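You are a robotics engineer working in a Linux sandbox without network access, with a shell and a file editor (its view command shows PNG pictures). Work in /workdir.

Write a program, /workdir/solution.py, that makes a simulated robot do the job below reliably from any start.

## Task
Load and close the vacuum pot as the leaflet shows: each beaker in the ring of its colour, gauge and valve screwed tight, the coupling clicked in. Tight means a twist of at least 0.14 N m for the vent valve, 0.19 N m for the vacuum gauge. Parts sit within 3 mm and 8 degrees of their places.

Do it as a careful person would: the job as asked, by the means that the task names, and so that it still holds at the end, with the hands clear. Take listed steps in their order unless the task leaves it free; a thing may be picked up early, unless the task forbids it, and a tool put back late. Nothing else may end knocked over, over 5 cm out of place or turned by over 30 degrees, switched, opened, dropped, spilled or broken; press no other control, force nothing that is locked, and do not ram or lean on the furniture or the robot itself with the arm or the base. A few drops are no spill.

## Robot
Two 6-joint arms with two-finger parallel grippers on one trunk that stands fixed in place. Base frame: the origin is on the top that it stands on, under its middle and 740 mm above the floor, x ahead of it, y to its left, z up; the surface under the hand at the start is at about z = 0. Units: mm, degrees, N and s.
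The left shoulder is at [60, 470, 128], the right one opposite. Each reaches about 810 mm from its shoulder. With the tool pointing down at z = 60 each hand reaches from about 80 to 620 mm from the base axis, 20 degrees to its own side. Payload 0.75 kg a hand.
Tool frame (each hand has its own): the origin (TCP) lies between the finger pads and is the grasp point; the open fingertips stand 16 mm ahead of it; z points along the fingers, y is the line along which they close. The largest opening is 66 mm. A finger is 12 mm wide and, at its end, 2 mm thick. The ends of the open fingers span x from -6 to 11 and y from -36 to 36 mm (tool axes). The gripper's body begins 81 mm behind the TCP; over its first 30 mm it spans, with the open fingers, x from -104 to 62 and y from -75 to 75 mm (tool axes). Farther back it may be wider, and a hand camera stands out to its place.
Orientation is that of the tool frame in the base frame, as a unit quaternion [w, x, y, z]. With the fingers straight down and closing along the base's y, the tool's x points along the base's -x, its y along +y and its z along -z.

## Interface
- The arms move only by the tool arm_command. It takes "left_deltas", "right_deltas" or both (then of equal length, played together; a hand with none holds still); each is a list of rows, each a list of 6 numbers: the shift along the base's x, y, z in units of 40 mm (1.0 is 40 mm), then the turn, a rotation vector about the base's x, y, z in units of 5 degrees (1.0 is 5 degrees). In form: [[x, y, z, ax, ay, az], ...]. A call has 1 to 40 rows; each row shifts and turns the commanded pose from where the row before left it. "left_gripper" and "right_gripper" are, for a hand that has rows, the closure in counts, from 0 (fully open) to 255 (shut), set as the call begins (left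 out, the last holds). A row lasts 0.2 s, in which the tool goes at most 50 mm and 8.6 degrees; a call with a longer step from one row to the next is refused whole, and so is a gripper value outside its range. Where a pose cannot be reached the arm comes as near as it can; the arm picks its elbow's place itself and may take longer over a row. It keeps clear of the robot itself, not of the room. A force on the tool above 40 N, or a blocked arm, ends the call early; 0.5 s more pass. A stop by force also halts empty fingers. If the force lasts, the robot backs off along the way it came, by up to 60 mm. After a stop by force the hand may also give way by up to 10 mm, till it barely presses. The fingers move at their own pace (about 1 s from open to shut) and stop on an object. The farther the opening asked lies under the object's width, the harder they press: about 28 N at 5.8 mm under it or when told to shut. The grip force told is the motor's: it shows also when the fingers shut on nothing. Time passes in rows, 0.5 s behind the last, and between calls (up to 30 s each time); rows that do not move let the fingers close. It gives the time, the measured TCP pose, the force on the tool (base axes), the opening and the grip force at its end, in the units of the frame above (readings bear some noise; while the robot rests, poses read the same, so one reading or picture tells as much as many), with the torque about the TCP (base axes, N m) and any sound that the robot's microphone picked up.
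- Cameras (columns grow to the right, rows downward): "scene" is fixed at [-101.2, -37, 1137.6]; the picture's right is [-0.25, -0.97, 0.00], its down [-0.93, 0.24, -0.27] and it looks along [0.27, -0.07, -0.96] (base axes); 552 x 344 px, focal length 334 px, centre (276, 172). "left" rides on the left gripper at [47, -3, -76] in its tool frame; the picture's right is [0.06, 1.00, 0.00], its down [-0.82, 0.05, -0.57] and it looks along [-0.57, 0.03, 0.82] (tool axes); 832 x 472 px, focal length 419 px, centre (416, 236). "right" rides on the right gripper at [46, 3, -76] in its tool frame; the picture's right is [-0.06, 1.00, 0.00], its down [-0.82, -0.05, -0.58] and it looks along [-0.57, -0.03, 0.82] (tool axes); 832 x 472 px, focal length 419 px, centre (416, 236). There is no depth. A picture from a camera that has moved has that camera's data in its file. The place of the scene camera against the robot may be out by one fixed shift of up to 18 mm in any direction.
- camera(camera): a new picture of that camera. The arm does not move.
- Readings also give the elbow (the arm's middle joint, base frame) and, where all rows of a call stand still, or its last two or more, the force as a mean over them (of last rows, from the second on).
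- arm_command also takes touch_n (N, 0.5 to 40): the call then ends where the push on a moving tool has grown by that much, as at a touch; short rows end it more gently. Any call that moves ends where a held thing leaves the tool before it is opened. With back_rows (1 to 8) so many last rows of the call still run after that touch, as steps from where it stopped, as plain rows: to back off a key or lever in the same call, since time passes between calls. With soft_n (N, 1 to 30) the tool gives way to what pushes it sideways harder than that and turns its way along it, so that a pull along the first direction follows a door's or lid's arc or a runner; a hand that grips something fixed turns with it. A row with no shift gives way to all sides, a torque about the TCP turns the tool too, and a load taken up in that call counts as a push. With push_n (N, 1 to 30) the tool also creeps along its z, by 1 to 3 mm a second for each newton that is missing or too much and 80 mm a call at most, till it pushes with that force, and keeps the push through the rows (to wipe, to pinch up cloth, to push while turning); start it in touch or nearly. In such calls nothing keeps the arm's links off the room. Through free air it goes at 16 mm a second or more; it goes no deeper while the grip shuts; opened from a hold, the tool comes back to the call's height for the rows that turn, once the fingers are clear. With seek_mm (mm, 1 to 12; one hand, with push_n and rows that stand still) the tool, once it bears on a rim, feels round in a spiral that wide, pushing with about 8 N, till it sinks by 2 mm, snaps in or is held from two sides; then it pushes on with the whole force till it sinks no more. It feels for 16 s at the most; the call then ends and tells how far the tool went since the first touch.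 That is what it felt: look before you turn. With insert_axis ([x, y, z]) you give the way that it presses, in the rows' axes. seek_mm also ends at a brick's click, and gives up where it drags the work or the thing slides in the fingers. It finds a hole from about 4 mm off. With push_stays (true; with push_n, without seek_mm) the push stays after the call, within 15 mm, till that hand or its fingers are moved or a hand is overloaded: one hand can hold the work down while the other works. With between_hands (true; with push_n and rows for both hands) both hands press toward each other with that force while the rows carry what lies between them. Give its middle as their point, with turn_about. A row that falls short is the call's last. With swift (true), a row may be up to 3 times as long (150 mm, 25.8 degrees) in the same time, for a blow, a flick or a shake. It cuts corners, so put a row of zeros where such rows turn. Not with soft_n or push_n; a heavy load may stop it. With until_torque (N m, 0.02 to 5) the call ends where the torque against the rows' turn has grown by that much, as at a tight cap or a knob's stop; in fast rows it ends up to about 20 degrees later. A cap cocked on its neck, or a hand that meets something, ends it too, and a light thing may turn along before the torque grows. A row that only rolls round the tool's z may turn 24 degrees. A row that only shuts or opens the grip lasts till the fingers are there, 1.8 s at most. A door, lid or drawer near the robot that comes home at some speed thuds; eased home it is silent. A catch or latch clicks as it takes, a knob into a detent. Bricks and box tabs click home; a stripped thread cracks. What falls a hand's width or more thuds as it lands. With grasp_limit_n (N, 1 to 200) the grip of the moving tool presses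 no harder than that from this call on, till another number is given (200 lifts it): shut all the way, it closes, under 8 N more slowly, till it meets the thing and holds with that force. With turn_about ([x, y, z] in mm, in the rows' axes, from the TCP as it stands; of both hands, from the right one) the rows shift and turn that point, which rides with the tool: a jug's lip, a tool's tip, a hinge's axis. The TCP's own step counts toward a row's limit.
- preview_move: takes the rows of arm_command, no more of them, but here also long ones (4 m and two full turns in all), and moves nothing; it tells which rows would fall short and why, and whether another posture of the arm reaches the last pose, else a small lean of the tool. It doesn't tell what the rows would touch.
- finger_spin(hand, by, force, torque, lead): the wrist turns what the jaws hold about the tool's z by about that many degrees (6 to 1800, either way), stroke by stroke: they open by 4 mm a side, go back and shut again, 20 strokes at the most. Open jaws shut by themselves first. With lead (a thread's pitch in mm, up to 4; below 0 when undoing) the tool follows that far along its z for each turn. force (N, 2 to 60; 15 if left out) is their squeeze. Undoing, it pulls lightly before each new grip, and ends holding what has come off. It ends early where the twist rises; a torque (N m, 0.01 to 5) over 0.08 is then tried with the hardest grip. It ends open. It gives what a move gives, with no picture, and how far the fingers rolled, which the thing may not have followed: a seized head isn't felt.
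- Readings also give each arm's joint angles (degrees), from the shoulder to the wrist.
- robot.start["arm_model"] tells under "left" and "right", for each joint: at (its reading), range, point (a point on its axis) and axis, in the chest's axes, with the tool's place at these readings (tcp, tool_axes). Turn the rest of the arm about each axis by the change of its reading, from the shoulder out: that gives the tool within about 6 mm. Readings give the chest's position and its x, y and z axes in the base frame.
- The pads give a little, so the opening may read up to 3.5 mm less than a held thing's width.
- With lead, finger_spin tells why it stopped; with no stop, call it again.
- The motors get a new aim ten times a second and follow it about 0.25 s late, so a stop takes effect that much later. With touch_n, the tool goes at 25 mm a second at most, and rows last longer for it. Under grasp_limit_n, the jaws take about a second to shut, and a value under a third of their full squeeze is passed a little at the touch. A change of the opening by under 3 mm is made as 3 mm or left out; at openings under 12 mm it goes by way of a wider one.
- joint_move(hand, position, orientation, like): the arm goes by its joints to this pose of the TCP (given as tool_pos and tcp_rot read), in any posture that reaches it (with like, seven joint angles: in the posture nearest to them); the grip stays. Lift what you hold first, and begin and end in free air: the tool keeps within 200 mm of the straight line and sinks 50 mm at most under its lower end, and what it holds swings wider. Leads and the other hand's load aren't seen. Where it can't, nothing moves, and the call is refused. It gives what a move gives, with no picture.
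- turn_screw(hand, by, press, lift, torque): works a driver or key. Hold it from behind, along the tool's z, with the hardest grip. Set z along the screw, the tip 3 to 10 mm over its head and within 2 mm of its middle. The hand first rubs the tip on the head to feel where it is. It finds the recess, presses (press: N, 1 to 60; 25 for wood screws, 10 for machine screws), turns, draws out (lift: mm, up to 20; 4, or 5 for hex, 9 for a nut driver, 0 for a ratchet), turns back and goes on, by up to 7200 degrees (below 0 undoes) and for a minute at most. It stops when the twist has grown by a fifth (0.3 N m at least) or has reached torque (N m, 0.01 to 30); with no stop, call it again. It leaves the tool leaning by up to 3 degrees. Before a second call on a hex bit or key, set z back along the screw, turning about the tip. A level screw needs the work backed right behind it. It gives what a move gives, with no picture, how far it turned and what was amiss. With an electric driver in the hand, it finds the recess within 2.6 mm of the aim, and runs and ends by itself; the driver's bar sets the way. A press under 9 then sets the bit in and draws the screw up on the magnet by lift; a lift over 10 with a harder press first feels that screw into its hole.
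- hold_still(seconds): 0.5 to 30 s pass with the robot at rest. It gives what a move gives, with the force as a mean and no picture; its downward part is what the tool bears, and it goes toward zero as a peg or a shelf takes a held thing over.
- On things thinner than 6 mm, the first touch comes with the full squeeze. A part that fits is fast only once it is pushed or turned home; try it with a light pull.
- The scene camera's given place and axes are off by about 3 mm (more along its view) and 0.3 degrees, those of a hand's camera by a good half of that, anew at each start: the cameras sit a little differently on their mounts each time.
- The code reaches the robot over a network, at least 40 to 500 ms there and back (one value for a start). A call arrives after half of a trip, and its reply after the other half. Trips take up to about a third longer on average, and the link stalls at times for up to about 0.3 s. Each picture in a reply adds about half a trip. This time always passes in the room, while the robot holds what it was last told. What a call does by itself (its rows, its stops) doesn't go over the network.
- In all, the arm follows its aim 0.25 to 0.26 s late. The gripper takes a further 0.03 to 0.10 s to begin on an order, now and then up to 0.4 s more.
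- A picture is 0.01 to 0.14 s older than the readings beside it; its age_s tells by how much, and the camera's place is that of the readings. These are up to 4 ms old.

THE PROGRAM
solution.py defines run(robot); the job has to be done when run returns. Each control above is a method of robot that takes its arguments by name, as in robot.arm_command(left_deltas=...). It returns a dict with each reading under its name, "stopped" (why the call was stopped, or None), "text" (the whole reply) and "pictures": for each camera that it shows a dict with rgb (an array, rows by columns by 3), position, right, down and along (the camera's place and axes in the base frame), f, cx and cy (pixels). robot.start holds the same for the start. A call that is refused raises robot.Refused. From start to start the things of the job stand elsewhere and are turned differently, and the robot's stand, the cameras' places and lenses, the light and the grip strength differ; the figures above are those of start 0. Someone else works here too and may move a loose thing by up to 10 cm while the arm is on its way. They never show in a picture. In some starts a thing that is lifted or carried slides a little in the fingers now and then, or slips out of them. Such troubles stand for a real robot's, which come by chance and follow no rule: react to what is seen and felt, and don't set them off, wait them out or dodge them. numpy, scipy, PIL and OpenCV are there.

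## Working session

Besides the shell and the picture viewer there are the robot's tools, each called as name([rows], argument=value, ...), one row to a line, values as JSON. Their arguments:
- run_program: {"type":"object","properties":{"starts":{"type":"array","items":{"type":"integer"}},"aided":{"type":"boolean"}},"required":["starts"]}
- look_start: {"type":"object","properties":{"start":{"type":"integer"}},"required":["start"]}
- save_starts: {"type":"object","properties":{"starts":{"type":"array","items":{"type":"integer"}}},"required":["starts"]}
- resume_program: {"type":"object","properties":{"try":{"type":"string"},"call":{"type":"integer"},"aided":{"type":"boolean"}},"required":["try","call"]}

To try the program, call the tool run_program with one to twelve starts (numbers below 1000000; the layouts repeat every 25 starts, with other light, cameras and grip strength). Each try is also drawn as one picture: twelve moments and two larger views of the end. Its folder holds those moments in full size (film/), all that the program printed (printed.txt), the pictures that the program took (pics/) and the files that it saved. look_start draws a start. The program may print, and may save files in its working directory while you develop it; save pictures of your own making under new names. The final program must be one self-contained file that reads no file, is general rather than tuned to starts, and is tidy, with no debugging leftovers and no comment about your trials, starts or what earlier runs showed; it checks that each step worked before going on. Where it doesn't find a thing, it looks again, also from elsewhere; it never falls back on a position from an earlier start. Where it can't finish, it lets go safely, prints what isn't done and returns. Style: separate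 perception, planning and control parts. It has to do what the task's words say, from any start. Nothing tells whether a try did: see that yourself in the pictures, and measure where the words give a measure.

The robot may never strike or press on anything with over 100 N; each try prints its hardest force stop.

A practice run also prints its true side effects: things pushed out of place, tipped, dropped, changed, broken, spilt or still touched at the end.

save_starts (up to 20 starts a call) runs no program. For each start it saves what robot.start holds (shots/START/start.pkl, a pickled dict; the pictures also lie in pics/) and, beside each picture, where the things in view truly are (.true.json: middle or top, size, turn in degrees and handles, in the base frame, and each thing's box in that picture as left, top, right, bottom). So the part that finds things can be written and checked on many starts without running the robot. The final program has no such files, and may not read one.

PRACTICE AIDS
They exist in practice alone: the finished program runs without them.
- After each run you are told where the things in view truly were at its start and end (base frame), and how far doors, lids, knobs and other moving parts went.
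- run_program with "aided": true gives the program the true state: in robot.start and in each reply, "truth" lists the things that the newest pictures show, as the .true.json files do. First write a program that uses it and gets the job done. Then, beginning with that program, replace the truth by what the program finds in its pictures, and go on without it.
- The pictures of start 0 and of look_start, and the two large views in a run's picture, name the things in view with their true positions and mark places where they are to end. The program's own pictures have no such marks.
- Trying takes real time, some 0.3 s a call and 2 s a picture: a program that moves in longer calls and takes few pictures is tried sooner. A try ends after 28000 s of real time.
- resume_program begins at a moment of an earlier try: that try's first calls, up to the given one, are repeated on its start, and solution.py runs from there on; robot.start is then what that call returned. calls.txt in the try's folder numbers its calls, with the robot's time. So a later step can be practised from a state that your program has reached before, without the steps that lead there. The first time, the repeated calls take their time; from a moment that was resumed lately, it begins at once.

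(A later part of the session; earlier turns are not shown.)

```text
l  [230.6 102.8 185.5] e [-0.5  0.9  0.9  0.1 -0.3  0.2] q5 -52.4 lag [-0.31  1.06  0.29  0.11 -0.31 -0.51] f [ 0.6 -3.9  5.5] 0.06 w 65.9 0.1 24.2 
l  [204.3 334.1 180.7] e [-0.6 -0.2  1.9 -0.1 -0.1  0.1] q5 -91.6 lag [-0.31 -0.48  0.63  0.18 -0.13 -0.47] f [ 6.  -8.   3.3] 0.0 w 65.9 0.0 27.4 
l  [223.9 249.4 215. ] e [ 0.3  0.2 -1.3  0.3  0.1 -0.1] q5 -130.4 lag [ 0.19  0.52 -0.45 -0.13 -0.25 -0.01] f [-4.4  7.3 -4.8] 0.09 w 65.9 0.1 30.9 
l  [230.4 331.8 249.7] e  q5 9.0 lag [ 0.3  -0.61 -0.47  0.14  0.08  0.65] f [-0.3 -0.3 -7.7] -0.04 w 65.9 0.1 38.0 
r  [ 157.5 -154.3  179.5] e [ 0.1 -0.   1.   0.1  0.1  0.2] q5 162.5 lag [ 0.27  0.87 -0.34 -0.04 -0.31  0.52] f [-2.3 -8.7 -2.7] 0.02 w 65.9 0.1 44.4 
r  [  60.6 -178.6  126.9] e [ 1.   0.1 -0.5  0.   0.3  0. ] q5 139.4 lag [ 0.51  0.81  0.32 -0.4  -0.06  0.26] f [-0.1  1.2  5.1] -0.13 w 65.9 0.1 47.8 
r  [  42.7 -253.6  224.1] e [-0.  -2.  -0.8 -0.2 -0.1  0.1] q5 85.4 lag [-0.22 -0.44  0.12  0.28  0.12 -0.12] f [-0.6  8.1  2.4] -0.08 w 65.9 0.0 51.1 
r  [ 110.3 -295.7  240.4] e [ 1.7 -0.8  0.2 -0.2 -0.2 -0.1] q5 11.0 lag [ 0.11  0.64 -0.37  0.13  0.09  0.  ] f [-4.7 -6.5 -6.4] -0.06 w 65.9 0.0 55.1 
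r  [ 153.7 -101.   220.3] e [ 1.2  1.5  1.6  0.1 -0.  -0.1] q5 5.5 lag [ 0.28  0.63  0.2  -0.18 -0.49 -0.19] f [ -2.  -11.5  -4.9] -0.03 w 65.9 0.2 58.0 
r  [ 229.2 -102.3  184.3] e [-0.8 -0.9  0.  -0.4  0.  -0.1] q5 -52.4 lag [-0.27  0.84  0.42 -0.08 -0.59 -0.34] f [-0.3  1.9  3.6] -0.09 w 65.9 0.0 61.5 
r  [ 205.2 -333.8  178. ] e [ 1.5  0.3 -0.5 -0.1  0.2  0. ] q5 -91.9 lag [ 0.08 -1.01  0.58  0.18  0.26  0.09] f [4.8 5.7 1.3] 0.04 w 65.9 0.0 64.7 
r  [ 223.  -249.9  215.9] e [ 0.2  0.1  0.1  0.1 -0.  -0.1] q5 -130.1 lag [ 0.2   0.73 -0.43 -0.22 -0.13 -0.23] f [-3.6 -7.8 -4.1] -0.09 w 65.9 0.1 68.2 
r  [ 229.3 -330.8  250.6] e  q5 9.3 lag [-0.09 -0.52 -0.38  0.15 -0.02  0.32] f [ 1.7  2.8 -5.1] 0.02 w 65.9 0.0 75.4

start 104: the program ran to its end; ended at 80 s after 54 calls; force stops 0; side effects: none; picture: runs/031_start104/film.png
truly, at the start (base frame, mm): vacuum pot middle [180.0, -20.0, 37.0], turned -90.0 degrees; beaker carrier middle [62.0, 187.0, 37.0], turned -91.0 degrees; red resin beaker middle [240.0, -299.0, 34.0], turned -89.0 degrees; red resin beaker middle [239.0, -227.0, 34.0], turned -89.0 degrees; grey resin beaker middle [167.0, -229.0, 34.0], turned -89.0 degrees; white resin beaker middle [168.0, -301.0, 34.0], turned -89.0 degrees; sealing ring middle [203.0, -264.0, 14.0], turned -89.0 degrees; acrylic lid middle [202.0, 302.0, 30.0], turned -91.0 degrees; vacuum gauge middle [38.0, -256.0, 36.0], turned -89.0 degrees; vent valve middle [37.0, -181.0, 36.0], turned -89.0 degrees; vacuum lid board middle [141.0, 253.0, 4.0], turned -91.0 degrees; beaker board middle [153.0, -265.0, 13.0], turned -89.0 degrees; vacuum pot leaflet middle [444.0, -50.0, 133.0], turned -89.0 degrees
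truly, at the end (base frame, mm): vacuum pot middle [180.0, -20.0, 37.0], turned -90.0 degrees; beaker carrier middle [62.0, 187.0, 37.0], turned -91.0 degrees; red resin beaker middle [240.0, -299.0, 34.0], turned -89.0 degrees; red resin beaker middle [239.0, -227.0, 34.0], turned -89.0 degrees; grey resin beaker middle [167.0, -229.0, 34.0], turned -89.0 degrees; white resin beaker middle [168.0, -301.0, 34.0], turned -89.0 degrees; sealing ring middle [203.0, -264.0, 14.0], turned -89.0 degrees; acrylic lid middle [202.0, 302.0, 30.0], turned -91.0 degrees; vacuum gauge middle [38.0, -256.0, 36.0], turned -89.0 degrees; vent valve middle [37.0, -181.0, 36.0], turned -89.0 degrees; beaker board middle [153.0, -265.0, 13.0], turned -89.0 degrees; vacuum lid board middle [141.0, 253.0, 4.0], turned -91.0 degrees; vacuum pot leaflet middle [444.0, -50.0, 133.0], turned -89.0 degrees
 66.0 0.0 7.5 
l  [ 59.9 176.6 128.2] e [-0.1 -2.3  0.3  0.2 -0.   0.1] q5 139.8 lag [ 0.21  0.35  0.97 -0.2   0.06 -0.2 ] f [0.3 0.4 2.7] 0.03 w 66.0 0.0 11.1 
l  [ 42.5 252.1 224.3] e [-0.9  0.6 -0.9  0.4 -0.1 -0.2] q5 85.5 lag [-0.48 -0.8   0.36  0.28  0.04 -0.38] f [-0.4 -8.4  0.7] 0.09 w 66.0 0.0 14.7 
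l  [110.1 293.  241.7] e [ 1.3 -1.3  1.2 -0.  -0.3 -0. ] q5 11.2 lag [-0.21  0.49 -0.02  0.11  0.12 -0.21] f [-2.5  7.2 -5.3] 0.08 w 66.0 0.1 18.8 
l  [153.  101.9 218.4] e [ 0.4  0.  -0.6  0.1  0.1  0.1] q5 5.5 lag [ 0.25  0.79 -0.42 -0.25 -0.22 -0.2 ] f [-2.4 12.1 -3.8] 0.05 w 66.0 0.0 22.0 
l  [230.2 101.2 183.8] e [ 0.5  0.3 -0.8  0.1  0.   0.2] q5 -52.4 lag [-0.08  0.79  0.39 -0.17 -0.26 -0.28] f [-0.2 -0.6  4.3] 0.07 w 66.0 0.0 25.7 
l  [199.9 332.  179.6] e [-3.3 -1.8  0.7  0.  -0.1 -0.2] q5 -90.5 lag [-1.29 -0.37  0.34  0.28  0.06 -1.12] f [ 5.6 -7.5  1.9] 0.07 w 66.0 0.1 29.1 
l  [224.6 251.2 216.1] e [ 2.4  1.  -0.1 -0.  -0.1 -0. ] q5 -130.6 lag [ 0.69  0.69 -0.42 -0.18 -0.03  0.35] f [-3.4  7.7 -3.5] 0.05 w 66.0 0.1 32.8 
l  [231.6 330.4 250. ] e  q5 9.0 lag [ 0.27 -0.73 -0.33  0.06  0.35  0.64] f [ 0.9 -1.7 -5.2] -0.02 w 66.0 0.1 40.1 
r  [ 156.1 -152.8  178.7] e [-1.6  0.9  0.   0.3  0.2 -0.1] q5 163.0 lag [ 0.01  0.88 -0.51 -0.03  0.05  0.01] f [-2.8 -5.6 -1. ] -0.01 w 66.0 0.0 47.1 
r  [  59.2 -178.7  126.6] e [-0.2 -0.8 -0.9 -0.1  0.2  0.1] q5 139.7 lag [ 0.21  0.8   0.23 -0.33  0.03 -0.02] f [0.2 1.4 5.2] -0.07 w 66.0 0.2 50.6 
r  [  41.4 -252.   223.1] e [-0.7 -0.7 -2.2 -0.2 -0.3 -0.1] q5 86.1 lag [-0.61 -0.64  0.08  0.47  0.48 -0.67] f [-0.3  7.7  0.6] -0.11 w 66.0 0.0 54.1 
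r  [ 108.  -294.1  240.4] e [-0.   1.1 -0.3 -0.2  0.  -0.1] q5 11.5 lag [-0.26  0.38 -0.26 -0.21  0.18 -0.39] f [-3.3 -6.9 -5.8] -0.06 w 66.0 0.0 58.3 
r  [ 151.3 -101.3  220.3] e [-0.7  1.5  1.3  0.2 -0.   0. ] q5 5.6 lag [ 0.03  0.76 -0.04 -0.23 -0.29 -0.28] f [-0.8 -7.2 -2.3] -0.02 w 66.0 0.1 61.5 
r  [ 230.4 -102.   184.2] e [ 0.4  0.  -0.3 -0.2 -0.   0. ] q5 -52.6 lag [-0.15  0.75  0.54 -0.11 -0.37 -0.16] f [0.4 1.7 5.1] -0.03 w 66.0 0.1 65.2 
r  [ 202.5 -334.5  178.7] e [-1.4  0.3  0.  -0.1 -0.1 -0. ] q5 -91.3 lag [-0.61 -0.47  0.31  0.29  0.17 -0.66] f [5.4 7.4 1.7] -0.03 w 66.0 0.0 68.5 
r  [ 223.6 -250.2  216. ] e [ 0.1  0.1 -0.2 -0.1 -0.2  0.1] q5 -130.3 lag [ 0.03  0.71 -0.46  0.02 -0.14 -0.2 ] f [-2.9 -6.4 -4.2] -0.06 w 66.0 0.0 72.3 
r  [ 230.2 -328.8  249.1] e  q5 9.3 lag [-0.17 -0.76 -0.45 -0.03  0.45  0.33] f [ 0.4  2.2 -6.6] 0.02 w 66.0 0.1 79.7

start 105: the program ran to its end; ended at 74 s after 54 calls; force stops 0; side effects: none; picture: runs/031_start105/film.png
truly, at the start (base frame, mm): vacuum pot middle [211.0, -21.0, 37.0], turned -90.0 degrees; beaker carrier middle [65.0, 177.0, 37.0], turned -87.0 degrees; red resin beaker middle [247.0, -302.0, 34.0], turned -90.0 degrees; red resin beaker middle [247.0, -230.0, 34.0], turned -90.0 degrees; grey resin beaker middle [175.0, -231.0, 34.0], turned -90.0 degrees; white resin beaker middle [175.0, -303.0, 34.0], turned -90.0 degrees; sealing ring middle [211.0, -267.0, 14.0], turned -90.0 degrees; acrylic lid middle [197.0, 302.0, 30.0], turned -87.0 degrees; vacuum gauge middle [46.0, -258.0, 36.0], turned -90.0 degrees; vent valve middle [46.0, -183.0, 36.0], turned -90.0 degrees; hose coupling middle [47.0, -333.0, 37.0], turned -90.0 degrees; beaker board middle [161.0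, -267.0, 13.0], turned -90.0 degrees; vacuum pot leaflet middle [437.0, -44.0, 133.0], turned -90.0 degrees; vacuum lid board middle [139.0, 249.0, 4.0], turned -87.0 degrees
truly, at the end (base frame, mm): vacuum pot middle [211.0, -21.0, 37.0], turned -90.0 degrees; beaker carrier middle [65.0, 177.0, 37.0], turned -87.0 degrees; red resin beaker middle [247.0, -302.0, 34.0], turned -90.0 degrees; red resin beaker middle [247.0, -230.0, 34.0], turned -90.0 degrees; grey resin beaker middle [175.0, -231.0, 34.0], turned -90.0 degrees; white resin beaker middle [175.0, -303.0, 34.0], turned -90.0 degrees; sealing ring middle [211.0, -267.0, 14.0], turned -90.0 degrees; acrylic lid middle [197.0, 302.0, 30.0], turned -87.0 degrees; vacuum gauge middle [46.0, -258.0, 36.0], turned -90.0 degrees; vent valve middle [46.0, -183.0, 36.0], turned -90.0 degrees; hose coupling middle [47.0, -333.0, 37.0], turned -90.0 degrees; beaker board middle [161.0, -267.0, 13.0], turned -90.0 degrees; vacuum lid board middle [139.0, 249.0, 4.0], turned -87.0 degrees; vacuum pot leaflet middle [437.0, -44.0, 133.0], turned -90.0 degrees
5.9 0.1 7.3 
l  [ 59.2 179.5 128.5] e [0.3 0.6 0.5 0.  0.  0.2] q5 140.1 lag [ 0.23  0.88  0.4  -0.23  0.22 -0.31] f [ 0.  -1.7  5.6] 0.04 w 65.9 0.1 10.5 
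l  [ 42.2 251.2 224.4] e [-0.6 -1.2 -1.2  0.3 -0.1  0.3] q5 86.0 lag [-0.42 -0.98  0.46  0.28  0.35 -0.72] f [ -1.  -10.7   2.9] 0.11 w 65.9 0.0 13.7 
l  [109.3 294.2 240.6] e [-0.  -1.1 -0.4  0.1 -0.2  0. ] q5 11.3 lag [-0.42  0.53 -0.34 -0.04  0.35 -0.47] f [-4.9  8.7 -7. ] 0.02 w 65.9 0.1 17.6 
l  [154.1 103.3 219.7] e [ 0.9  0.5  0.3  0.  -0.1  0. ] q5 5.3 lag [ 0.25  0.91 -0.42 -0.05 -0.24 -0.13] f [-3.8 14.9 -6. ] 0.04 w 65.9 0.1 20.4 
l  [230.3 100.4 186. ] e [-0.4 -0.8  1.1 -0.1 -0.2  0.2] q5 -52.3 lag [-0.32  0.88  0.6  -0.05 -0.32 -0.53] f [ 0.  -2.7  5.9] 0.06 w 65.9 0.0 23.8 
l  [204.3 332.7 179.2] e [-0.  -1.   0.   0.1 -0.2  0.1] q5 -91.1 lag [-0.6  -0.73  0.48  0.4   0.27 -0.7 ] f [ 7.2 -8.9  2.5] 0.01 w 65.9 0.0 26.9 
l  [223.  249.3 216.8] e [ 0.3  0.   0.3  0.  -0.2  0.1] q5 -129.9 lag [ 0.05  0.73 -0.41  0.04 -0.19 -0.36] f [-4.3  8.7 -5.5] 0.09 w 65.9 0.0 30.3 
l  [229.4 330.2 249.5] e  q5 9.3 lag [ 0.05 -0.75 -0.39 -0.11 -0.03  0.33] f [-1.1  0.1 -9.5] -0.03 w 65.9 0.0 37.4 
r  [ 158.1 -154.8  177.8] e [ 0.4 -0.5 -1.  -0.3  0.   0.2] q5 162.5 lag [ 0.22  0.66  0.39 -0.04 -0.33  0.45] f [-0.1 -3.6  1.8] 0.05 w 65.9 0.0 43.5 
r  [  59.9 -176.8  127.2] e [ 0.1  1.6 -0.6  0.2  0.1 -0.3] q5 139.9 lag [ 0.31  0.63  0.54 -0.3  -0.04 -0.29] f [0.7 0.  4.7] -0.05 w 65.9 0.1 46.8 
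r  [  42.7 -251.8  223.2] e [-0.2 -0.6 -2.1 -0.4  0.2 -0. ] q5 85.3 lag [-0.02 -0.82  0.16 -0.03  0.24 -0.07] f [-1.8  8.   0.4] -0.09 w 65.9 0.1 50.0 
r  [ 108.8 -294.8  240.4] e [ 0.4 -0.2 -0.2  0.1 -0.1  0.1] q5 11.1 lag [-0.13  0.74 -0.49 -0.07  0.34 -0.03] f [-2.3 -7.1 -4.3] -0.02 w 65.9 0.1 53.8 
r  [ 151.8 -102.5  221.2] e [-0.5 -0.2  2.2  0.4 -0.   0.3] q5 5.3 lag [ 0.11  1.12 -0.38 -0.22 -0.18  0.05] f [ -2.7 -13.   -4. ] -0.01 w 65.9 0.1 56.6 
r  [ 231.2 -102.   184.6] e [ 1.4 -0.5  0.1  0.1  0.1 -0.1] q5 -52.7 lag [ 0.08  0.9   0.42 -0.25 -0.19 -0.  ] f [0.1 1.9 5. ] -0.05 w 65.9 0.0 60.1 
r  [ 204.3 -333.1  177.9] e [ 0.9  1.1 -1.  -0.   0.1 -0.1] q5 -91.5 lag [-0.19 -0.94  0.46  0.16  0.46 -0.28] f [6.6 9.3 1.9] -0.02 w 65.9 0.1 63.1 
r  [ 222.8 -249.6  218.2] e [ 0.   0.8  1.9 -0.  -0.3 -0. ] q5 -129.9 lag [-0.13  0.67 -0.1   0.11 -0.47 -0.49] f [-3.2 -5.3 -1.5] -0.07 w 65.9 0.1 66.5 
r  [ 230.1 -329.8  249.8] e  q5 9.5 lag [-0.08 -0.73 -0.37  0.05  0.18  0.12] f [ 2.3 -0.1 -5.3] 0.01 w 65.9 0.1 73.6

start 106: the program ran to its end; ended at 80 s after 54 calls; force stops 0; side effects: none; picture: runs/031_start106/film.png
truly, at the start (base frame, mm): vacuum pot middle [184.0, -25.0, 37.0], turned -92.0 degrees; beaker carrier middle [74.0, 184.0, 37.0], turned -92.0 degrees; red resin beaker middle [236.0, -311.0, 34.0], turned -90.0 degrees; red resin beaker middle [236.0, -239.0, 34.0], turned -90.0 degrees; grey resin beaker middle [164.0, -239.0, 34.0], turned -90.0 degrees; white resin beaker middle [164.0, -311.0, 34.0], turned -90.0 degrees; sealing ring middle [200.0, -275.0, 14.0], turned -90.0 degrees; acrylic lid middle [217.0, 296.0, 30.0], turned -92.0 degrees; vacuum gauge middle [35.0, -265.0, 36.0], turned -90.0 degrees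; vent valve middle [35.0, -190.0, 36.0], turned -90.0 degrees; hose coupling middle [35.0, -340.0, 37.0], turned -90.0 degrees; vacuum lid board middle [155.0, 248.0, 4.0], turned -92.0 degrees; beaker board middle [150.0, -275.0, 13.0], turned -90.0 degrees
truly, at the end (base frame, mm): vacuum pot middle [184.0, -25.0, 37.0], turned -92.0 degrees; beaker carrier middle [74.0, 184.0, 37.0], turned -92.0 degrees; red resin beaker middle [236.0, -311.0, 34.0], turned -90.0 degrees; red resin beaker middle [236.0, -239.0, 34.0], turned -90.0 degrees; grey resin beaker middle [164.0, -239.0, 34.0], turned -90.0 degrees; white resin beaker middle [164.0, -311.0, 34.0], turned -90.0 degrees; sealing ring middle [200.0, -275.0, 14.0], turned -90.0 degrees; acrylic lid middle [217.0, 296.0, 30.0], turned -92.0 degrees; vacuum gauge middle [35.0, -265.0, 36.0], turned -90.0 degrees; vent valve middle [35.0, -190.0, 36.0], turned -90.0 degrees; hose coupling middle [35.0, -340.0, 37.0], turned -90.0 degrees; beaker board middle [150.0, -275.0, 13.0], turned -90.0 degrees; vacuum lid board middle [155.0, 248.0, 4.0], turned -92.0 degrees; vacuum pot leaflet middle [439.0, -14.0, 133.0], turned -89.0 degrees
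.6 
l  [ 58.6 179.  127.5] e [-0.2  0.2 -0.8  0.  -0.   0.1] q5 140.1 lag [ 0.12  0.74  0.32 -0.2   0.01 -0.37] f [ 0.8 -0.9  4.7] 0.11 w 65.9 0.1 11.2 
l  [ 43.2 252.8 225.7] e [ 0.4  0.7 -0.3  0.  -0.2 -0.1] q5 85.5 lag [-0.26 -0.55  0.31  0.42  0.23 -0.22] f [-1.7 -7.6  1.4] 0.09 w 65.9 0.0 14.7 
l  [109.7 294.4 240.8] e [ 0.5 -0.7 -0.5  0.2 -0.   0.1] q5 11.1 lag [-0.13  0.44 -0.33 -0.12  0.21 -0.24] f [-4.5  6.4 -6.2] 0.08 w 65.9 0.0 18.9 
l  [154.1 100.4 219.9] e [ 1.1 -2.2  0.1 -0.3 -0.2 -0.1] q5 5.3 lag [ 0.16  0.64 -0.05 -0.04  0.01 -0.09] f [-3.7 11.3 -3.9] 0.0 w 65.9 0.0 22.1 
l  [231.3 102.7 185.4] e [ 0.7  1.5  0.1  0.2 -0.2 -0.1] q5 -52.7 lag [-0.13  1.    0.22  0.11 -0.24 -0.12] f [-1.2 -0.5  3.3] 0.04 w 65.9 0.2 25.8 
l  [203.9 334.2 180.6] e [-0.3  0.3  1.  -0.1 -0.2  0. ] q5 -91.6 lag [-0.21 -0.41  0.43  0.24  0.15 -0.24] f [ 5.8 -7.   2.2] 0.01 w 65.9 0.0 29.2 
l  [223.5 248.2 216.7] e [ 0.8 -1.3 -0.2 -0.  -0.  -0. ] q5 -130.1 lag [ 0.17  0.48 -0.26 -0.19 -0.09 -0.17] f [-2.1  6.  -2.4] 0.08 w 65.9 0.1 33.0 
l  [230.7 329.5 250.2] e  q5 9.4 lag [-0.07 -0.9  -0.16  0.11  0.03  0.23] f [ 0.1 -0.4 -6.2] -0.02 w 65.9 0.0 40.3 
r  [ 159.  -153.1  179.3] e [ 1.   0.9  0.4  0.3 -0.1  0.1] q5 162.6 lag [ 0.24  0.79 -0.35 -0.13  0.    0.32] f [-1.9 -7.7 -0.7] 0.02 w 65.9 0.0 47.3 
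r  [  59.9 -178.1  127.8] e [ 0.2 -0.2  0.   0.1 -0.1  0.1] q5 139.8 lag [ 0.11  0.86  0.31 -0.06 -0.   -0.15] f [ 0.6 -1.   4.5] -0.07 w 65.9 0.1 50.9 
r  [  42.9 -250.9  223.2] e [ 0.4 -0.  -2.3 -0.5  0.   0. ] q5 85.4 lag [-0.06 -0.94  0.25  0.18  0.22 -0.04] f [-1.4  9.8  2.9] -0.09 w 65.9 0.1 54.5 
r  [ 108.2 -293.7  240.7] e [ 0.2  1.  -0.1 -0.1 -0.1  0.1] q5 11.4 lag [-0.25  0.5  -0.28 -0.12  0.25 -0.21] f [-3.4 -6.1 -5.8] -0.06 w 65.9 0.0 58.6 
r  [ 152.5 -101.1  217.8] e [ 0.6  1.4 -1.4  0.2 -0.1  0.1] q5 5.5 lag [ 0.15  0.73 -0.42 -0.07  0.17 -0.12] f [ -3.3 -13.3  -5. ] -0.03 w 65.9 0.0 61.8 
r  [ 230.2 -101.6  185.5] e [ 0.5  0.3  0.8  0.2 -0.1 -0.3] q5 -52.3 lag [-0.13  0.93  0.46 -0.15 -0.13 -0.43] f [-0.2  0.4  5. ] -0.03 w 65.9 0.1 65.6 
r  [ 202.8 -334.7  178. ] e [-0.7  0.1 -1.  -0.  -0.1 -0.2] q5 -91.3 lag [-0.37 -0.53  0.19  0.23  0.43 -0.57] f [6.  8.1 2.1] -0.05 w 65.9 0.0 69.0 
r  [ 223.2 -248.9  217.4] e [ 0.1  1.8  1.   0.4 -0.  -0. ] q5 -130.2 lag [ 0.09  0.64 -0.2  -0.33 -0.05 -0.3 ] f [-2.7 -5.3 -3.5] -0.05 w 65.9 0.0 72.7 
r  [ 229.5 -329.8  249.6] e  q5 9.2 lag [-0.2  -0.66 -0.45  0.08  0.18  0.44] f [ 1.3  2.5 -4.8] -0.02 w 65.9 0.1 80.0

start 107: the program ran to its end; ended at 91 s after 54 calls; force stops 0; side effects: none; picture: runs/031_start107/film.png
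truly, at the start (base frame, mm): vacuum pot middle [218.0, -19.0, 37.0], turned -83.0 degrees; beaker carrier middle [72.0, 187.0, 37.0], turned -90.0 degrees; red resin beaker middle [236.0, -311.0, 34.0], turned -90.0 degrees; red resin beaker middle [236.0, -239.0, 34.0], turned -90.0 degrees; grey resin beaker middle [164.0, -239.0, 34.0], turned -90.0 degrees; white resin beaker middle [164.0, -311.0, 34.0], turned -90.0 degrees; sealing ring middle [200.0, -275.0, 14.0], turned -90.0 degrees; acrylic lid middle [210.0, 305.0, 30.0], turned -90.0 degrees; vacuum gauge middle [35.0, -265.0, 36.0], turned -90.0 degrees; vent valve middle [35.0, -190.0, 36.0], turned -90.0 degrees; hose coupling middle [35.0, -340.0, 37.0], turned -90.0 degrees; beaker board middle [150.0, -275.0, 13.0], turned -90.0 degrees; vacuum pot leaflet middle [445.0, -34.0, 133.0], turned -89.0 degrees; vacuum lid board middle [150.0, 255.0, 4.0], turned -90.0 degrees
truly, at the end (base frame, mm): vacuum pot middle [218.0, -19.0, 37.0], turned -83.0 degrees; beaker carrier middle [61.0, 215.0, 37.0], turned -91.0 degrees; red resin beaker middle [236.0, -311.0, 34.0], turned -90.0 degrees; red resin beaker middle [236.0, -239.0, 34.0], turned -90.0 degrees; grey resin beaker middle [164.0, -239.0, 34.0], turned -90.0 degrees; white resin beaker middle [164.0, -311.0, 34.0], turned -90.0 degrees; sealing ring middle [200.0, -275.0, 14.0], turned -90.0 degrees; acrylic lid middle [210.0, 305.0, 30.0], turned -90.0 degrees; vacuum gauge middle [35.0, -265.0, 36.0], turned -90.0 degrees; vent valve middle [35.0, -190.0, 36.0], turned -90.0 degrees; hose coupling middle [35.0, -340.0, 37.0], turned -90.0 degrees; beaker board middle [150.0, -275.0, 13.0], turned -90.0 degrees; vacuum lid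 board middle [150.0, 255.0, 4.0], turned -90.0 degrees; vacuum pot leaflet middle [445.0, -34.0, 133.0], turned -89.0 degrees
.04 w 65.9 0.1 8.3 
l  [ 59.  179.1 126.7] e [-0.7 -0.4 -1.4 -0.1  0.1 -0.1] q5 139.9 lag [ 0.06  0.7   0.28 -0.22  0.15 -0.26] f [ 0.3 -2.3  4.7] 0.08 w 65.9 0.1 12.4 
l  [ 44.7 251.7 225.5] e [ 1.  -0.5  0.2  0.1 -0.1  0.2] q5 85.2 lag [ 0.03 -0.8   0.57  0.26  0.11 -0.18] f [-0.6 -7.6  1.4] 0.11 w 65.9 0.1 16.5 
l  [110.3 294.  240.7] e [ 0.7 -0.4  0.2  0.2 -0.2  0.2] q5 11.2 lag [-0.18  0.51 -0.26 -0.01  0.13 -0.39] f [-4.1  7.  -8.3] 0.02 w 65.9 0.0 21.3 
l  [151.5 101.2 219.3] e [-1.9 -0.6  0.2 -0.1 -0.   0.3] q5 5.9 lag [-0.1   0.91 -0.41 -0.26 -0.14 -0.73] f [-2.1 14.3 -5.8] 0.03 w 65.9 0.1 25.1 
l  [230.2 100.6 185.5] e [ 0.2  0.3  0.9  0.1 -0.1  0.2] q5 -52.3 lag [-0.18  0.91  0.51 -0.08 -0.4  -0.4 ] f [ 0.3 -1.2  4.5] 0.05 w 65.9 0.1 29.4 
l  [202.9 335.  178.9] e [-0.6  1.9 -0.1 -0.1  0.  -0. ] q5 -91.8 lag [ 0.23 -0.29  0.15  0.08  0.17  0.25] f [ 6.3 -7.1  3. ] 0.03 w 65.9 0.1 33.5 
l  [221.6 248.9 215.3] e [-0.2 -0.8 -0.9  0.2 -0.  -0. ] q5 -129.7 lag [-0.06  0.5  -0.39 -0.04 -0.21 -0.4 ] f [-4.   8.1 -6.3] 0.06 w 65.9 0.1 37.9 
l  [229.8 329.6 249.1] e  q5 9.4 lag [-0.28 -0.72 -0.48  0.18  0.26  0.27] f [ 0.7 -1.7 -5.9] -0.03 w 65.9 0.0 45.7 
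r  [ 157.8 -153.9  178.2] e [-0.1  0.4 -0.9  0.   0.2  0. ] q5 162.6 lag [ 0.24  0.71 -0.45 -0.04 -0.09  0.33] f [-1.6 -9.6 -4.1] 0.03 w 65.9 0.0 53.0 
r  [  60.5 -177.   127.6] e [ 0.7  1.1 -0.3  0.2  0.   0.3] q5 139.5 lag [ 0.27  0.72  0.44 -0.09  0.11  0.12] f [0.2 2.3 4.1] -0.04 w 65.9 0.0 57.3 
r  [  43.6 -251.4  224. ] e [ 0.7 -0.4 -1.6 -0.   0.  -0.2] q5 85.3 lag [ 0.07 -0.59  0.1   0.15  0.47 -0.06] f [0.3 8.6 4.3] -0.06 w 65.9 0.0 61.5 
r  [ 108.8 -293.7  241. ] e [ 0.7  0.7  0.1 -0.2 -0.2  0. ] q5 11.4 lag [-0.28  0.45 -0.22  0.05  0.11 -0.26] f [-3.5 -7.3 -6. ] -0.06 w 65.9 0.0 66.2 
r  [153.3 -99.7 220.5] e [ 1.3  2.5  1.2  0.3 -0.2  0.1] q5 5.4 lag [ 0.18  0.6   0.21 -0.05 -0.27 -0.05] f [-1.8 -8.6 -2.5] -0.03 w 65.9 0.0 70.0 
r  [ 230.5 -101.7  184.8] e [ 0.9 -0.1  0.  -0.1 -0.2  0.1] q5 -52.6 lag [-0.15  0.75  0.51  0.04 -0.31 -0.11] f [0.2 0.6 4.4] -0.02 w 65.9 0.1 74.4 
r  [ 201.5 -336.2  179.1] e [-1.8 -1.7  0.  -0.2 -0.  -0.1] q5 -91.3 lag [-0.34 -0.26  0.16  0.35 -0.08 -0.49] f [5.  6.8 3.4] 0.02 w 65.9 0.0 78.5 
r  [ 222.5 -250.1  215.4] e [-0.3  0.5 -1.1 -0.  -0.1 -0. ] q5 -130.0 lag [-0.04  0.68 -0.58 -0.05  0.03 -0.45] f [-3.  -7.4 -4.7] -0.03 w 65.9 0.1 82.9 
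r  [ 228.7 -330.4  250.4] e  q5 9.5 lag [-0.08 -0.52 -0.43 -0.04 -0.01  0.12] f [-1.1  1.9 -7.9] 0.03 w 65.9 0.1 90.7

start 108: the program ran to its end; ended at 85 s after 54 calls; force stops 0; side effects: none; picture: runs/031_start108/film.png
truly, at the start (base frame, mm): vacuum pot middle [208.0, -9.0, 37.0], turned -88.0 degrees; beaker carrier middle [72.0, 187.0, 37.0], turned -90.0 degrees; red resin beaker middle [240.0, -299.0, 34.0], turned -89.0 degrees; red resin beaker middle [239.0, -227.0, 34.0], turned -89.0 degrees; grey resin beaker middle [167.0, -228.0, 34.0], turned -89.0 degrees; white resin beaker middle [168.0, -300.0, 34.0], turned -89.0 degrees; sealing ring middle [203.0, -263.0, 14.0], turned -89.0 degrees; acrylic lid middle [210.0, 305.0, 30.0], turned -90.0 degrees; vacuum gauge middle [38.0, -256.0, 36.0], turned -89.0 degrees; vent valve middle [37.0, -181.0, 36.0], turned -89.0 degrees; hose coupling middle [39.0, -331.0, 37.0], turned -89.0 degrees; vacuum lid board middle [150.0, 255.0, 4.0], turned -90.0 degrees; beaker board middle [153.0, -264.0, 13.0], turned -89.0 degrees
truly, at the end (base frame, mm): vacuum pot middle [208.0, -9.0, 37.0], turned -88.0 degrees; beaker carrier middle [72.0, 187.0, 37.0], turned -90.0 degrees; red resin beaker middle [240.0, -299.0, 34.0], turned -89.0 degrees; red resin beaker middle [239.0, -227.0, 34.0], turned -89.0 degrees; grey resin beaker middle [167.0, -228.0, 34.0], turned -89.0 degrees; white resin beaker middle [168.0, -300.0, 34.0], turned -89.0 degrees; sealing ring middle [203.0, -263.0, 14.0], turned -89.0 degrees; acrylic lid middle [210.0, 305.0, 30.0], turned -90.0 degrees; vacuum gauge middle [38.0, -256.0, 36.0], turned -89.0 degrees; vent valve middle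 [37.0, -181.0, 36.0], turned -89.0 degrees; hose coupling middle [39.0, -331.0, 37.0], turned -89.0 degrees; beaker board middle [153.0, -264.0, 13.0], turned -89.0 degrees; vacuum lid board middle [150.0, 255.0, 4.0], turned -90.0 degrees; vacuum pot leaflet middle [441.0, -20.0, 133.0], turned -89.0 degrees
0 0.1 7.9 
l  [ 60.1 177.5 127.3] e [ 0.7 -0.  -0.2  0.   0.1  0.1] q5 139.7 lag [ 0.37  0.77  0.42 -0.31 -0.15 -0.03] f [-0.1 -1.3  5. ] 0.12 w 66.0 0.0 11.5 
l  [ 41.4 250.9 225.6] e [-0.6  0.1  0.3 -0.1 -0.1 -0. ] q5 85.9 lag [-0.39 -0.58  0.41  0.27  0.24 -0.4 ] f [-1.9 -9.5  3.8] 0.08 w 66.0 0.1 15.3 
l  [109.  294.9 239.7] e [ 1.5 -0.2 -1.1  0.3 -0.  -0.2] q5 11.0 lag [ 0.    0.42 -0.42  0.09  0.27  0.25] f [-3.8  7.1 -6.7] 0.06 w 66.0 0.1 19.8 
l  [151.  103.7 218.9] e [-0.5  0.9 -0.2 -0.2 -0.1 -0. ] q5 5.6 lag [ 0.12  1.15 -0.82 -0.18  0.14 -0.2 ] f [-3.1 12.9 -4.5] -0.01 w 66.0 0.1 23.2 
l  [229.9 101.8 184.7] e [ 0.1 -0.7  0.1 -0.   0.  -0.1] q5 -52.6 lag [-0.18  0.78  0.58 -0.18 -0.29 -0.11] f [ 0.  -4.3  5.6] 0.04 w 66.0 0.0 27.2 
l  [204.1 335.1 176.6] e [ 0.5 -0.2 -2.2  0.1 -0.1  0.2] q5 -91.6 lag [-0.21 -0.77  0.14  0.28  0.69 -0.42] f [ 5.7 -6.5  2.9] 0.03 w 66.0 0.2 30.8 
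l  [224.1 251.  216.1] e [ 0.3  0.2 -0.1  0.   0.1  0.1] q5 -130.5 lag [ 0.31  0.67 -0.39 -0.28 -0.25 -0.11] f [-4.8  8.6 -5.3] 0.05 w 66.0 0.1 34.8 
l  [229.9 329.9 249.7] e  q5 9.5 lag [-0.28 -0.66 -0.43  0.28  0.23  0.13] f [-0.6 -1.4 -7.3] 0.0 w 66.0 0.1 42.3 
r  [ 156.8 -153.2  179.3] e [-0.2  1.2  0.2  0.4 -0.  -0.1] q5 163.0 lag [ 0.12  0.81 -0.4   0.14  0.09  0.06] f [ -2.7 -10.3  -4.7] -0.01 w 66.0 0.2 49.7 
r  [  59.5 -179.8  128.5] e [ 0.2 -1.   0.5 -0.1 -0.  -0.1] q5 139.9 lag [ 0.18  0.89  0.36 -0.2  -0.25 -0.21] f [1.2 1.9 5.5] -0.1 w 66.0 0.0 53.5 
r  [  43.5 -252.2  225.4] e [ 0.6 -0.2 -0.1 -0.1 -0.1 -0.1] q5 85.4 lag [-0.07 -0.69  0.43  0.26  0.12 -0.17] f [0.2 9.1 2.8] -0.08 w 66.0 0.2 57.3 
r  [ 109.9 -295.   241.3] e [ 0.8 -0.1  0.4 -0.   0.  -0.3] q5 11.1 lag [ 0.12  0.63 -0.31 -0.21  0.11 -0.2 ] f [-3.1 -6.7 -4.9] -0.05 w 66.0 0.0 61.7 
r  [ 153.7 -102.2  220.3] e [ 0.8  0.2  1.   0.1 -0.3 -0.1] q5 5.5 lag [ 0.17  0.89 -0.25  0.03 -0.25 -0.25] f [ -2.9 -13.2  -6.3] -0.03 w 66.0 0.0 65.2 
r  [ 230.7 -101.3  185.9] e [ 0.4 -0.1  1.1  0.  -0.1  0.2] q5 -52.8 lag [-0.15  0.92  0.54 -0.09 -0.35  0.01] f [1.  1.8 6.5] -0.05 w 66.0 0.0 69.2 
r  [ 203.2 -332.4  179.1] e [-0.7  1.5  0.  -0.2  0.2  0. ] q5 -91.2 lag [-0.6  -0.86  0.57  0.18  0.05 -0.59] f [7.  8.2 2.4] -0.01 w 66.0 0.0 72.8 
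r  [ 222.9 -250.4  216.7] e [ 0.3 -0.7  0.3 -0.1 -0.1 -0.1] q5 -130.1 lag [ 0.21  0.75 -0.41 -0.07 -0.33 -0.18] f [-3.9 -8.2 -4.5] -0.09 w 66.0 0.1 76.8 
r  [ 229.7 -330.   250.5] e  q5 9.5 lag [-0.1  -0.73 -0.25  0.07 -0.07  0.15] f [ 2.3  3.7 -2.4] 0.04 w 66.0 0.2 84.3

start 109: the program ran to its end; ended at 96 s after 54 calls; force stops 0; side effects: none; picture: runs/031_start109/film.png
truly, at the start (base frame, mm): vacuum pot middle [180.0, -20.0, 37.0], turned -90.0 degrees; beaker carrier middle [72.0, 187.0, 37.0], turned -90.0 degrees; red resin beaker middle [246.0, -312.0, 34.0], turned -90.0 degrees; red resin beaker middle [245.0, -240.0, 34.0], turned -90.0 degrees; grey resin beaker middle [173.0, -240.0, 34.0], turned -90.0 degrees; white resin beaker middle [174.0, -312.0, 34.0], turned -90.0 degrees; sealing ring middle [209.0, -276.0, 14.0], turned -90.0 degrees; acrylic lid middle [210.0, 305.0, 30.0], turned -90.0 degrees; vacuum gauge middle [44.0, -267.0, 36.0], turned -90.0 degrees; vent valve middle [44.0, -192.0, 36.0], turned -90.0 degrees; hose coupling middle [45.0, -342.0, 37.0], turned -90.0 degrees; beaker board middle [159.0, -276.0, 13.0], turned -90.0 degrees; vacuum pot leaflet middle [443.0, -3.0, 133.0], turned -88.0 degrees; vacuum lid board middle [150.0, 255.0, 4.0], turned -90.0 degrees
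truly, at the end (base frame, mm): vacuum pot middle [180.0, -20.0, 37.0], turned -90.0 degrees; beaker carrier middle [72.0, 187.0, 37.0], turned -90.0 degrees; red resin beaker middle [246.0, -312.0, 34.0], turned -90.0 degrees; red resin beaker middle [245.0, -240.0, 34.0], turned -90.0 degrees; grey resin beaker middle [173.0, -240.0, 34.0], turned -90.0 degrees; white resin beaker middle [174.0, -312.0, 34.0], turned -90.0 degrees; sealing ring middle [209.0, -276.0, 14.0], turned -90.0 degrees; acrylic lid middle [210.0, 305.0, 30.0], turned -90.0 degrees; vacuum gauge middle [44.0, -267.0, 36.0], turned -90.0 degrees; vent valve middle [44.0, -192.0, 36.0], turned -90.0 degrees; hose coupling middle [45.0, -342.0, 37.0], turned -90.0 degrees; beaker board middle [159.0, -276.0, 13.0], turned -90.0 degrees; vacuum lid board middle [150.0, 255.0, 4.0], turned -90.0 degrees; vacuum pot leaflet middle [443.0, -3.0, 133.0], turned -88.0 degrees
9 0.1 8.6 
l  [ 59.1 177.2 127.7] e [ 0.2 -0.9  0.  -0.2  0.2 -0. ] q5 139.7 lag [ 0.34  0.8   0.45 -0.33  0.01  0.07] f [ 0.2 -1.9  6.2] 0.1 w 65.9 0.0 13.1 
l  [ 42.3 251.4 225.5] e [ 0.4 -0.1 -0.1 -0.   0.2 -0.1] q5 85.3 lag [ 0.1  -0.68  0.39 -0.    0.22  0.21] f [ 0.  -8.5  2.9] 0.07 w 65.9 0.0 17.5 
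l  [108.8 294.9 240.3] e [ 0.6 -0.6 -0.7  0.4 -0.  -0. ] q5 11.2 lag [-0.17  0.38 -0.33 -0.05  0.15 -0.16] f [-3.5  6.9 -6.5] 0.02 w 65.9 0.1 22.6 
l  [153.8 103.  219.5] e [ 1.6 -0.3  0.1 -0.  -0.1  0.2] q5 5.5 lag [ 0.34  0.77 -0.24 -0.11 -0.25 -0.2 ] f [-3.4 13.8 -6.3] 0.02 w 65.9 0.1 26.6 
l  [231.6 101.8 185.7] e [ 1.1 -0.3  0.9 -0.1 -0.1 -0.4] q5 -53.1 lag [-0.07  0.86  0.57 -0.12 -0.22  0.27] f [ 1.3 -2.2  6.3] 0.08 w 65.9 0.0 31.2 
l  [203.6 334.5 178.3] e [-0.7 -0.2 -0.7  0.3  0.2  0.2] q5 -91.4 lag [-0.45 -0.8   0.39  0.28  0.04 -0.65] f [ 5.5 -8.6  3.5] 0.0 w 65.9 0.1 35.5 
l  [224.5 249.4 215.8] e [ 0.9 -0.5 -0.7 -0.2 -0.2 -0.2] q5 -130.5 lag [ 0.24  0.66 -0.49 -0.14  0.18  0.  ] f [-4.1  7.7 -7.7] 0.02 w 65.9 0.0 40.1 
l  [230.  329.3 249.1] e  q5 9.4 lag [-0.11 -0.81 -0.41 -0.01  0.23  0.24] f [ 1.2 -2.5 -5.5] -0.04 w 65.9 0.0 48.1 
r  [ 155.5 -152.9  179.1] e [-1.1  1.   0.6  0.3  0.1  0.1] q5 163.0 lag [ 0.04  0.88 -0.4   0.11 -0.04  0.15] f [-2.  -8.8 -2.1] 0.03 w 65.9 0.0 55.5 
r  [  58.3 -178.6  126.7] e [-0.6  0.3 -0.6  0.1 -0.1  0.1] q5 140.1 lag [-0.01  0.73  0.36 -0.09  0.05 -0.32] f [0.6 0.  4.3] -0.1 w 65.9 0.0 59.9 
r  [  42.6 -253.2  223.4] e [ 0.3 -0.8 -1.5 -0.5 -0.2 -0.2] q5 85.9 lag [-0.32 -0.77  0.28  0.45  0.1  -0.53] f [-0.7  8.1  1.4] -0.06 w 65.9 0.1 64.4 
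r  [ 109.9 -295.3  240.2] e [ 0.9  0.4 -0.2  0.1 -0.1  0.1] q5 10.8 lag [-0.07  0.63 -0.37 -0.03  0.34  0.03] f [-3.5 -6.7 -6.4] -0.04 w 65.9 0.0 69.5 
r  [ 153.3 -103.1  219.5] e [ 0.3  0.   0.7  0.3 -0.2  0. ] q5 5.4 lag [ 0.13  1.03 -0.49 -0.04  0.03 -0.18] f [ -3.3 -11.2  -3.7] -0.02 w 65.9 0.0 73.5 
r  [ 231.7 -101.7  184.2] e [ 0.9 -0.3 -0.1 -0.  -0.  -0.2] q5 -52.6 lag [-0.04  0.84  0.46 -0.16 -0.26 -0.24] f [-0.9  0.8  5.2] -0.06 w 65.9 0.0 78.1 
r  [ 204.4 -334.2  177.9] e [-0.  -0.3 -0.6 -0.2  0.2  0.1] q5 -91.9 lag [-0.07 -0.77  0.41  0.14  0.11  0.01] f [6.4 8.3 1.2] -0.04 w 65.9 0.2 82.3 
r  [ 223.9 -248.5  216.6] e [ 0.8  0.7  0.7  0.1 -0.   0.1] q5 -130.3 lag [ 0.26  0.58 -0.2  -0.23 -0.23 -0.01] f [-4.3 -8.5 -3.8] -0.09 w 65.9 0.1 87.0 
r  [ 230.1 -329.   249.8] e  q5 9.7 lag [-0.25 -0.84 -0.29  0.09  0.16 -0.07] f [ 2.6  3.2 -4.7] 0.0 w 65.9 0.0 95.0

start 110: the program ran to its end; ended at 80 s after 54 calls; force stops 0; side effects: none; picture: runs/031_start110/film.png
truly, at the start (base frame, mm): vacuum pot middle [208.0, -25.0, 37.0], turned -87.0 degrees; beaker carrier middle [65.0, 174.0, 37.0], turned -91.0 degrees; red resin beaker middle [236.0, -311.0, 34.0], turned -90.0 degrees; red resin beaker middle [236.0, -239.0, 34.0], turned -90.0 degrees; grey resin beaker middle [164.0, -239.0, 34.0], turned -90.0 degrees; white resin beaker middle [164.0, -311.0, 34.0], turned -90.0 degrees; sealing ring middle [200.0, -275.0, 14.0], turned -90.0 degrees; acrylic lid middle [205.0, 290.0, 30.0], turned -91.0 degrees; vacuum gauge middle [35.0, -265.0, 36.0], turned -90.0 degrees; vent valve middle [35.0, -190.0, 36.0], turned -90.0 degrees; hose coupling middle [35.0, -340.0, 37.0], turned -90.0 degrees; beaker board middle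 [150.0, -275.0, 13.0], turned -90.0 degrees; vacuum lid board middle [144.0, 241.0, 4.0], turned -91.0 degrees
truly, at the end (base frame, mm): vacuum pot middle [208.0, -25.0, 37.0], turned -87.0 degrees; beaker carrier middle [65.0, 174.0, 37.0], turned -91.0 degrees; red resin beaker middle [236.0, -311.0, 34.0], turned -90.0 degrees; red resin beaker middle [236.0, -239.0, 34.0], turned -90.0 degrees; grey resin beaker middle [164.0, -239.0, 34.0], turned -90.0 degrees; white resin beaker middle [164.0, -311.0, 34.0], turned -90.0 degrees; sealing ring middle [200.0, -275.0, 14.0], turned -90.0 degrees; acrylic lid middle [205.0, 290.0, 30.0], turned -91.0 degrees; vacuum gauge middle [35.0, -265.0, 36.0], turned -90.0 degrees; vent valve middle [35.0, -190.0, 36.0], turned -90.0 degrees; hose coupling middle [35.0, -340.0, 37.0], turned -90.0 degrees; beaker board middle [150.0, -275.0, 13.0], turned -90.0 degrees; vacuum lid board middle [144.0, 241.0, 4.0], turned -91.0 degrees; vacuum pot leaflet middle [435.0, 32.0, 133.0], turned -90.0 degrees
0.06 w 66.1 0.1 7.7 
l  [ 58.1 176.2 126.4] e [-1.  -1.5 -1.5  0.  -0.1 -0.3] q5 139.9 lag [-0.05  0.46  0.54 -0.09  0.17 -0.18] f [0.8 2.9 2.4] 0.0 w 66.1 0.1 11.5 
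l  [ 42.1 250.7 225.1] e [ 0.1 -0.6 -0.6 -0.   0.   0.1] q5 85.7 lag [-0.12 -0.74  0.36  0.16  0.38 -0.21] f [-0.3 -9.2  5.2] 0.07 w 66.1 0.0 15.0 
l  [108.3 295.8 240.5] e [ 0.3  0.5 -0.7  0.2 -0.1  0.1] q5 11.4 lag [-0.18  0.68 -0.55 -0.04  0.28 -0.3 ] f [-2.6  5.3 -6. ] 0.05 w 66.1 0.0 19.2 
l  [151.5 103.3 219.9] e [-0.4  0.3  0.4 -0.3 -0.1  0. ] q5 5.6 lag [ 0.11  1.1  -0.65 -0.18  0.11 -0.25] f [-3.5 14.5 -6.4] 0.05 w 66.1 0.0 22.5 
l  [231.5 103.  185.7] e [ 1.4  0.7  0.7 -0.2 -0.2  0.2] q5 -52.6 lag [ 0.01  1.08  0.26 -0.07  0.01 -0.2 ] f [ 0.2 -2.2  6.2] 0.1 w 66.1 0.0 26.4 
l  [203.4 334.9 178.4] e [-0.6 -0.1 -0.7  0.2  0.  -0.1] q5 -91.7 lag [-0.4  -0.66  0.31  0.28  0.24 -0.33] f [ 6.4 -8.5  3.1] 0.01 w 66.1 0.1 29.8 
l  [223.9 249.1 216.3] e [ 0.3 -1.1 -0.4 -0.2 -0.2  0. ] q5 -130.2 lag [ 0.06  0.68 -0.48 -0.12  0.17 -0.36] f [-4.9  8.7 -4.8] 0.09 w 66.1 0.1 33.5 
l  [229.8 329.4 248.8] e  q5 9.6 lag [-0.36 -0.72 -0.53  0.24  0.38  0.07] f [-0.3 -1.6 -7.7] -0.02 w 66.1 0.1 40.8 
r  [ 157.3 -153.6  177.7] e [-0.6  0.5 -0.9 -0.2  0.2  0. ] q5 162.7 lag [ 0.14  0.61 -0.33 -0.02 -0.29  0.23] f [-2.3 -9.8 -3.4] 0.01 w 66.1 0.1 47.2 
r  [  58.6 -177.9  126.7] e [-1.2  0.2 -0.7  0.3  0.2 -0.1] q5 140.1 lag [ 0.04  0.85  0.25 -0.34  0.12 -0.41] f [-0.4  1.4  5.2] -0.08 w 66.1 0.0 50.8 
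r  [  42.3 -251.4  224.7] e [-0.2 -0.4 -0.4 -0.3  0.  -0. ] q5 85.6 lag [-0.2  -0.74  0.41  0.18  0.05 -0.27] f [1.1 9.1 2.1] -0.08 w 66.1 0.0 54.5 
r  [ 108.5 -294.5  240.7] e [ 0.7  0.3  0.3 -0.2  0.1 -0.1] q5 11.3 lag [-0.04  0.46 -0.23 -0.14  0.02 -0.15] f [-1.9 -5.4 -6.2] -0.01 w 66.1 0.1 58.6 
r  [ 152.3 -100.9  219.5] e [0.4 1.5 0.7 0.1 0.1 0.2] q5 5.3 lag [ 0.19  0.64  0.03 -0.23 -0.36  0.07] f [ -3.7 -14.2  -7.9] -0.04 w 66.1 0.0 61.8 
r  [ 229.2 -102.4  183.9] e [-0.5 -0.6 -0.4  0.  -0.2 -0. ] q5 -52.4 lag [-0.25  1.01  0.11 -0.06  0.03 -0.33] f [1.1 3.  5.7] -0.11 w 66.1 0.1 65.4 
r  [ 202.4 -334.7  178.8] e [-1.  -0.   0.3  0.  -0.  -0.3] q5 -91.2 lag [-0.35 -0.45  0.34  0.17  0.14 -0.65] f [7.  8.3 3.8] -0.02 w 66.1 0.1 68.8 
r  [ 223.5 -250.4  215.7] e [ 0.3  0.2 -0.3  0.1  0.2 -0. ] q5 -130.5 lag [ 0.37  0.59 -0.35 -0.43 -0.17 -0.  ] f [-5.4 -8.3 -4.7] -0.05 w 66.1 0.1 72.6 
r  [ 229.4 -329.7  249.3] e  q5 9.6 lag [-0.26 -0.72 -0.46  0.12  0.14  0.03] f [ 1.3  1.5 -6.7] 0.05 w 66.1 0.0 80.0

start 111: the program ran to its end; ended at 75 s after 54 calls; force stops 0; side effects: none; picture: runs/031_start111/film.png
truly, at the start (base frame, mm): vacuum pot middle [199.0, -25.0, 37.0], turned -92.0 degrees; beaker carrier middle [71.0, 186.0, 37.0], turned -94.0 degrees; red resin beaker middle [247.0, -305.0, 34.0], turned -90.0 degrees; red resin beaker middle [247.0, -233.0, 34.0], turned -90.0 degrees; grey resin beaker middle [175.0, -233.0, 34.0], turned -90.0 degrees; white resin beaker middle [175.0, -305.0, 34.0], turned -90.0 degrees; sealing ring middle [211.0, -269.0, 14.0], turned -90.0 degrees; acrylic lid middle [216.0, 294.0, 30.0], turned -94.0 degrees; vacuum gauge middle [46.0, -260.0, 36.0], turned -90.0 degrees; vent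 valve middle [46.0, -185.0, 36.0], turned -90.0 degrees; hose coupling middle [46.0, -335.0, 37.0], turned -90.0 degrees; beaker board middle [161.0, -269.0, 13.0], turned -90.0 degrees; vacuum lid board middle [153.0, 249.0, 4.0], turned -94.0 degrees
truly, at the end (base frame, mm): vacuum pot middle [199.0, -25.0, 37.0], turned -92.0 degrees; beaker carrier middle [71.0, 186.0, 37.0], turned -94.0 degrees; red resin beaker middle [247.0, -305.0, 34.0], turned -90.0 degrees; red resin beaker middle [247.0, -233.0, 34.0], turned -90.0 degrees; grey resin beaker middle [175.0, -233.0, 34.0], turned -90.0 degrees; white resin beaker middle [175.0, -305.0, 34.0], turned -90.0 degrees; sealing ring middle [211.0, -269.0, 14.0], turned -90.0 degrees; acrylic lid middle [216.0, 294.0, 30.0], turned -94.0 degrees; vacuum gauge middle [46.0, -260.0, 36.0], turned -90.0 degrees; vent valve middle [46.0, -185.0, 36.0], turned -90.0 degrees; hose coupling middle [46.0, -335.0, 37.0], turned -90.0 degrees; beaker board middle [161.0, -269.0, 13.0], turned -90.0 degrees; vacuum lid board middle [153.0, 249.0, 4.0], turned -94.0 degrees; vacuum pot leaflet middle [440.0, -18.0, 133.0], turned -89.0 degrees
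 65.9 0.1 7.3 
l  [ 59.5 178.1 129.1] e [-0.6 -0.3  1.2 -0.2  0.2  0.2] q5 139.9 lag [ 0.16  0.93  0.5  -0.34 -0.15 -0.32] f [ 0.4 -1.7  3.3] 0.01 w 65.9 0.0 10.5 
l  [ 43.2 250.6 224.9] e [ 0.1 -0.4 -0.4  0.1  0.1  0.2] q5 85.4 lag [-0.03 -0.76  0.4   0.04  0.25 -0.23] f [ 1.7 -8.   1.3] 0.09 w 65.9 0.0 13.9 
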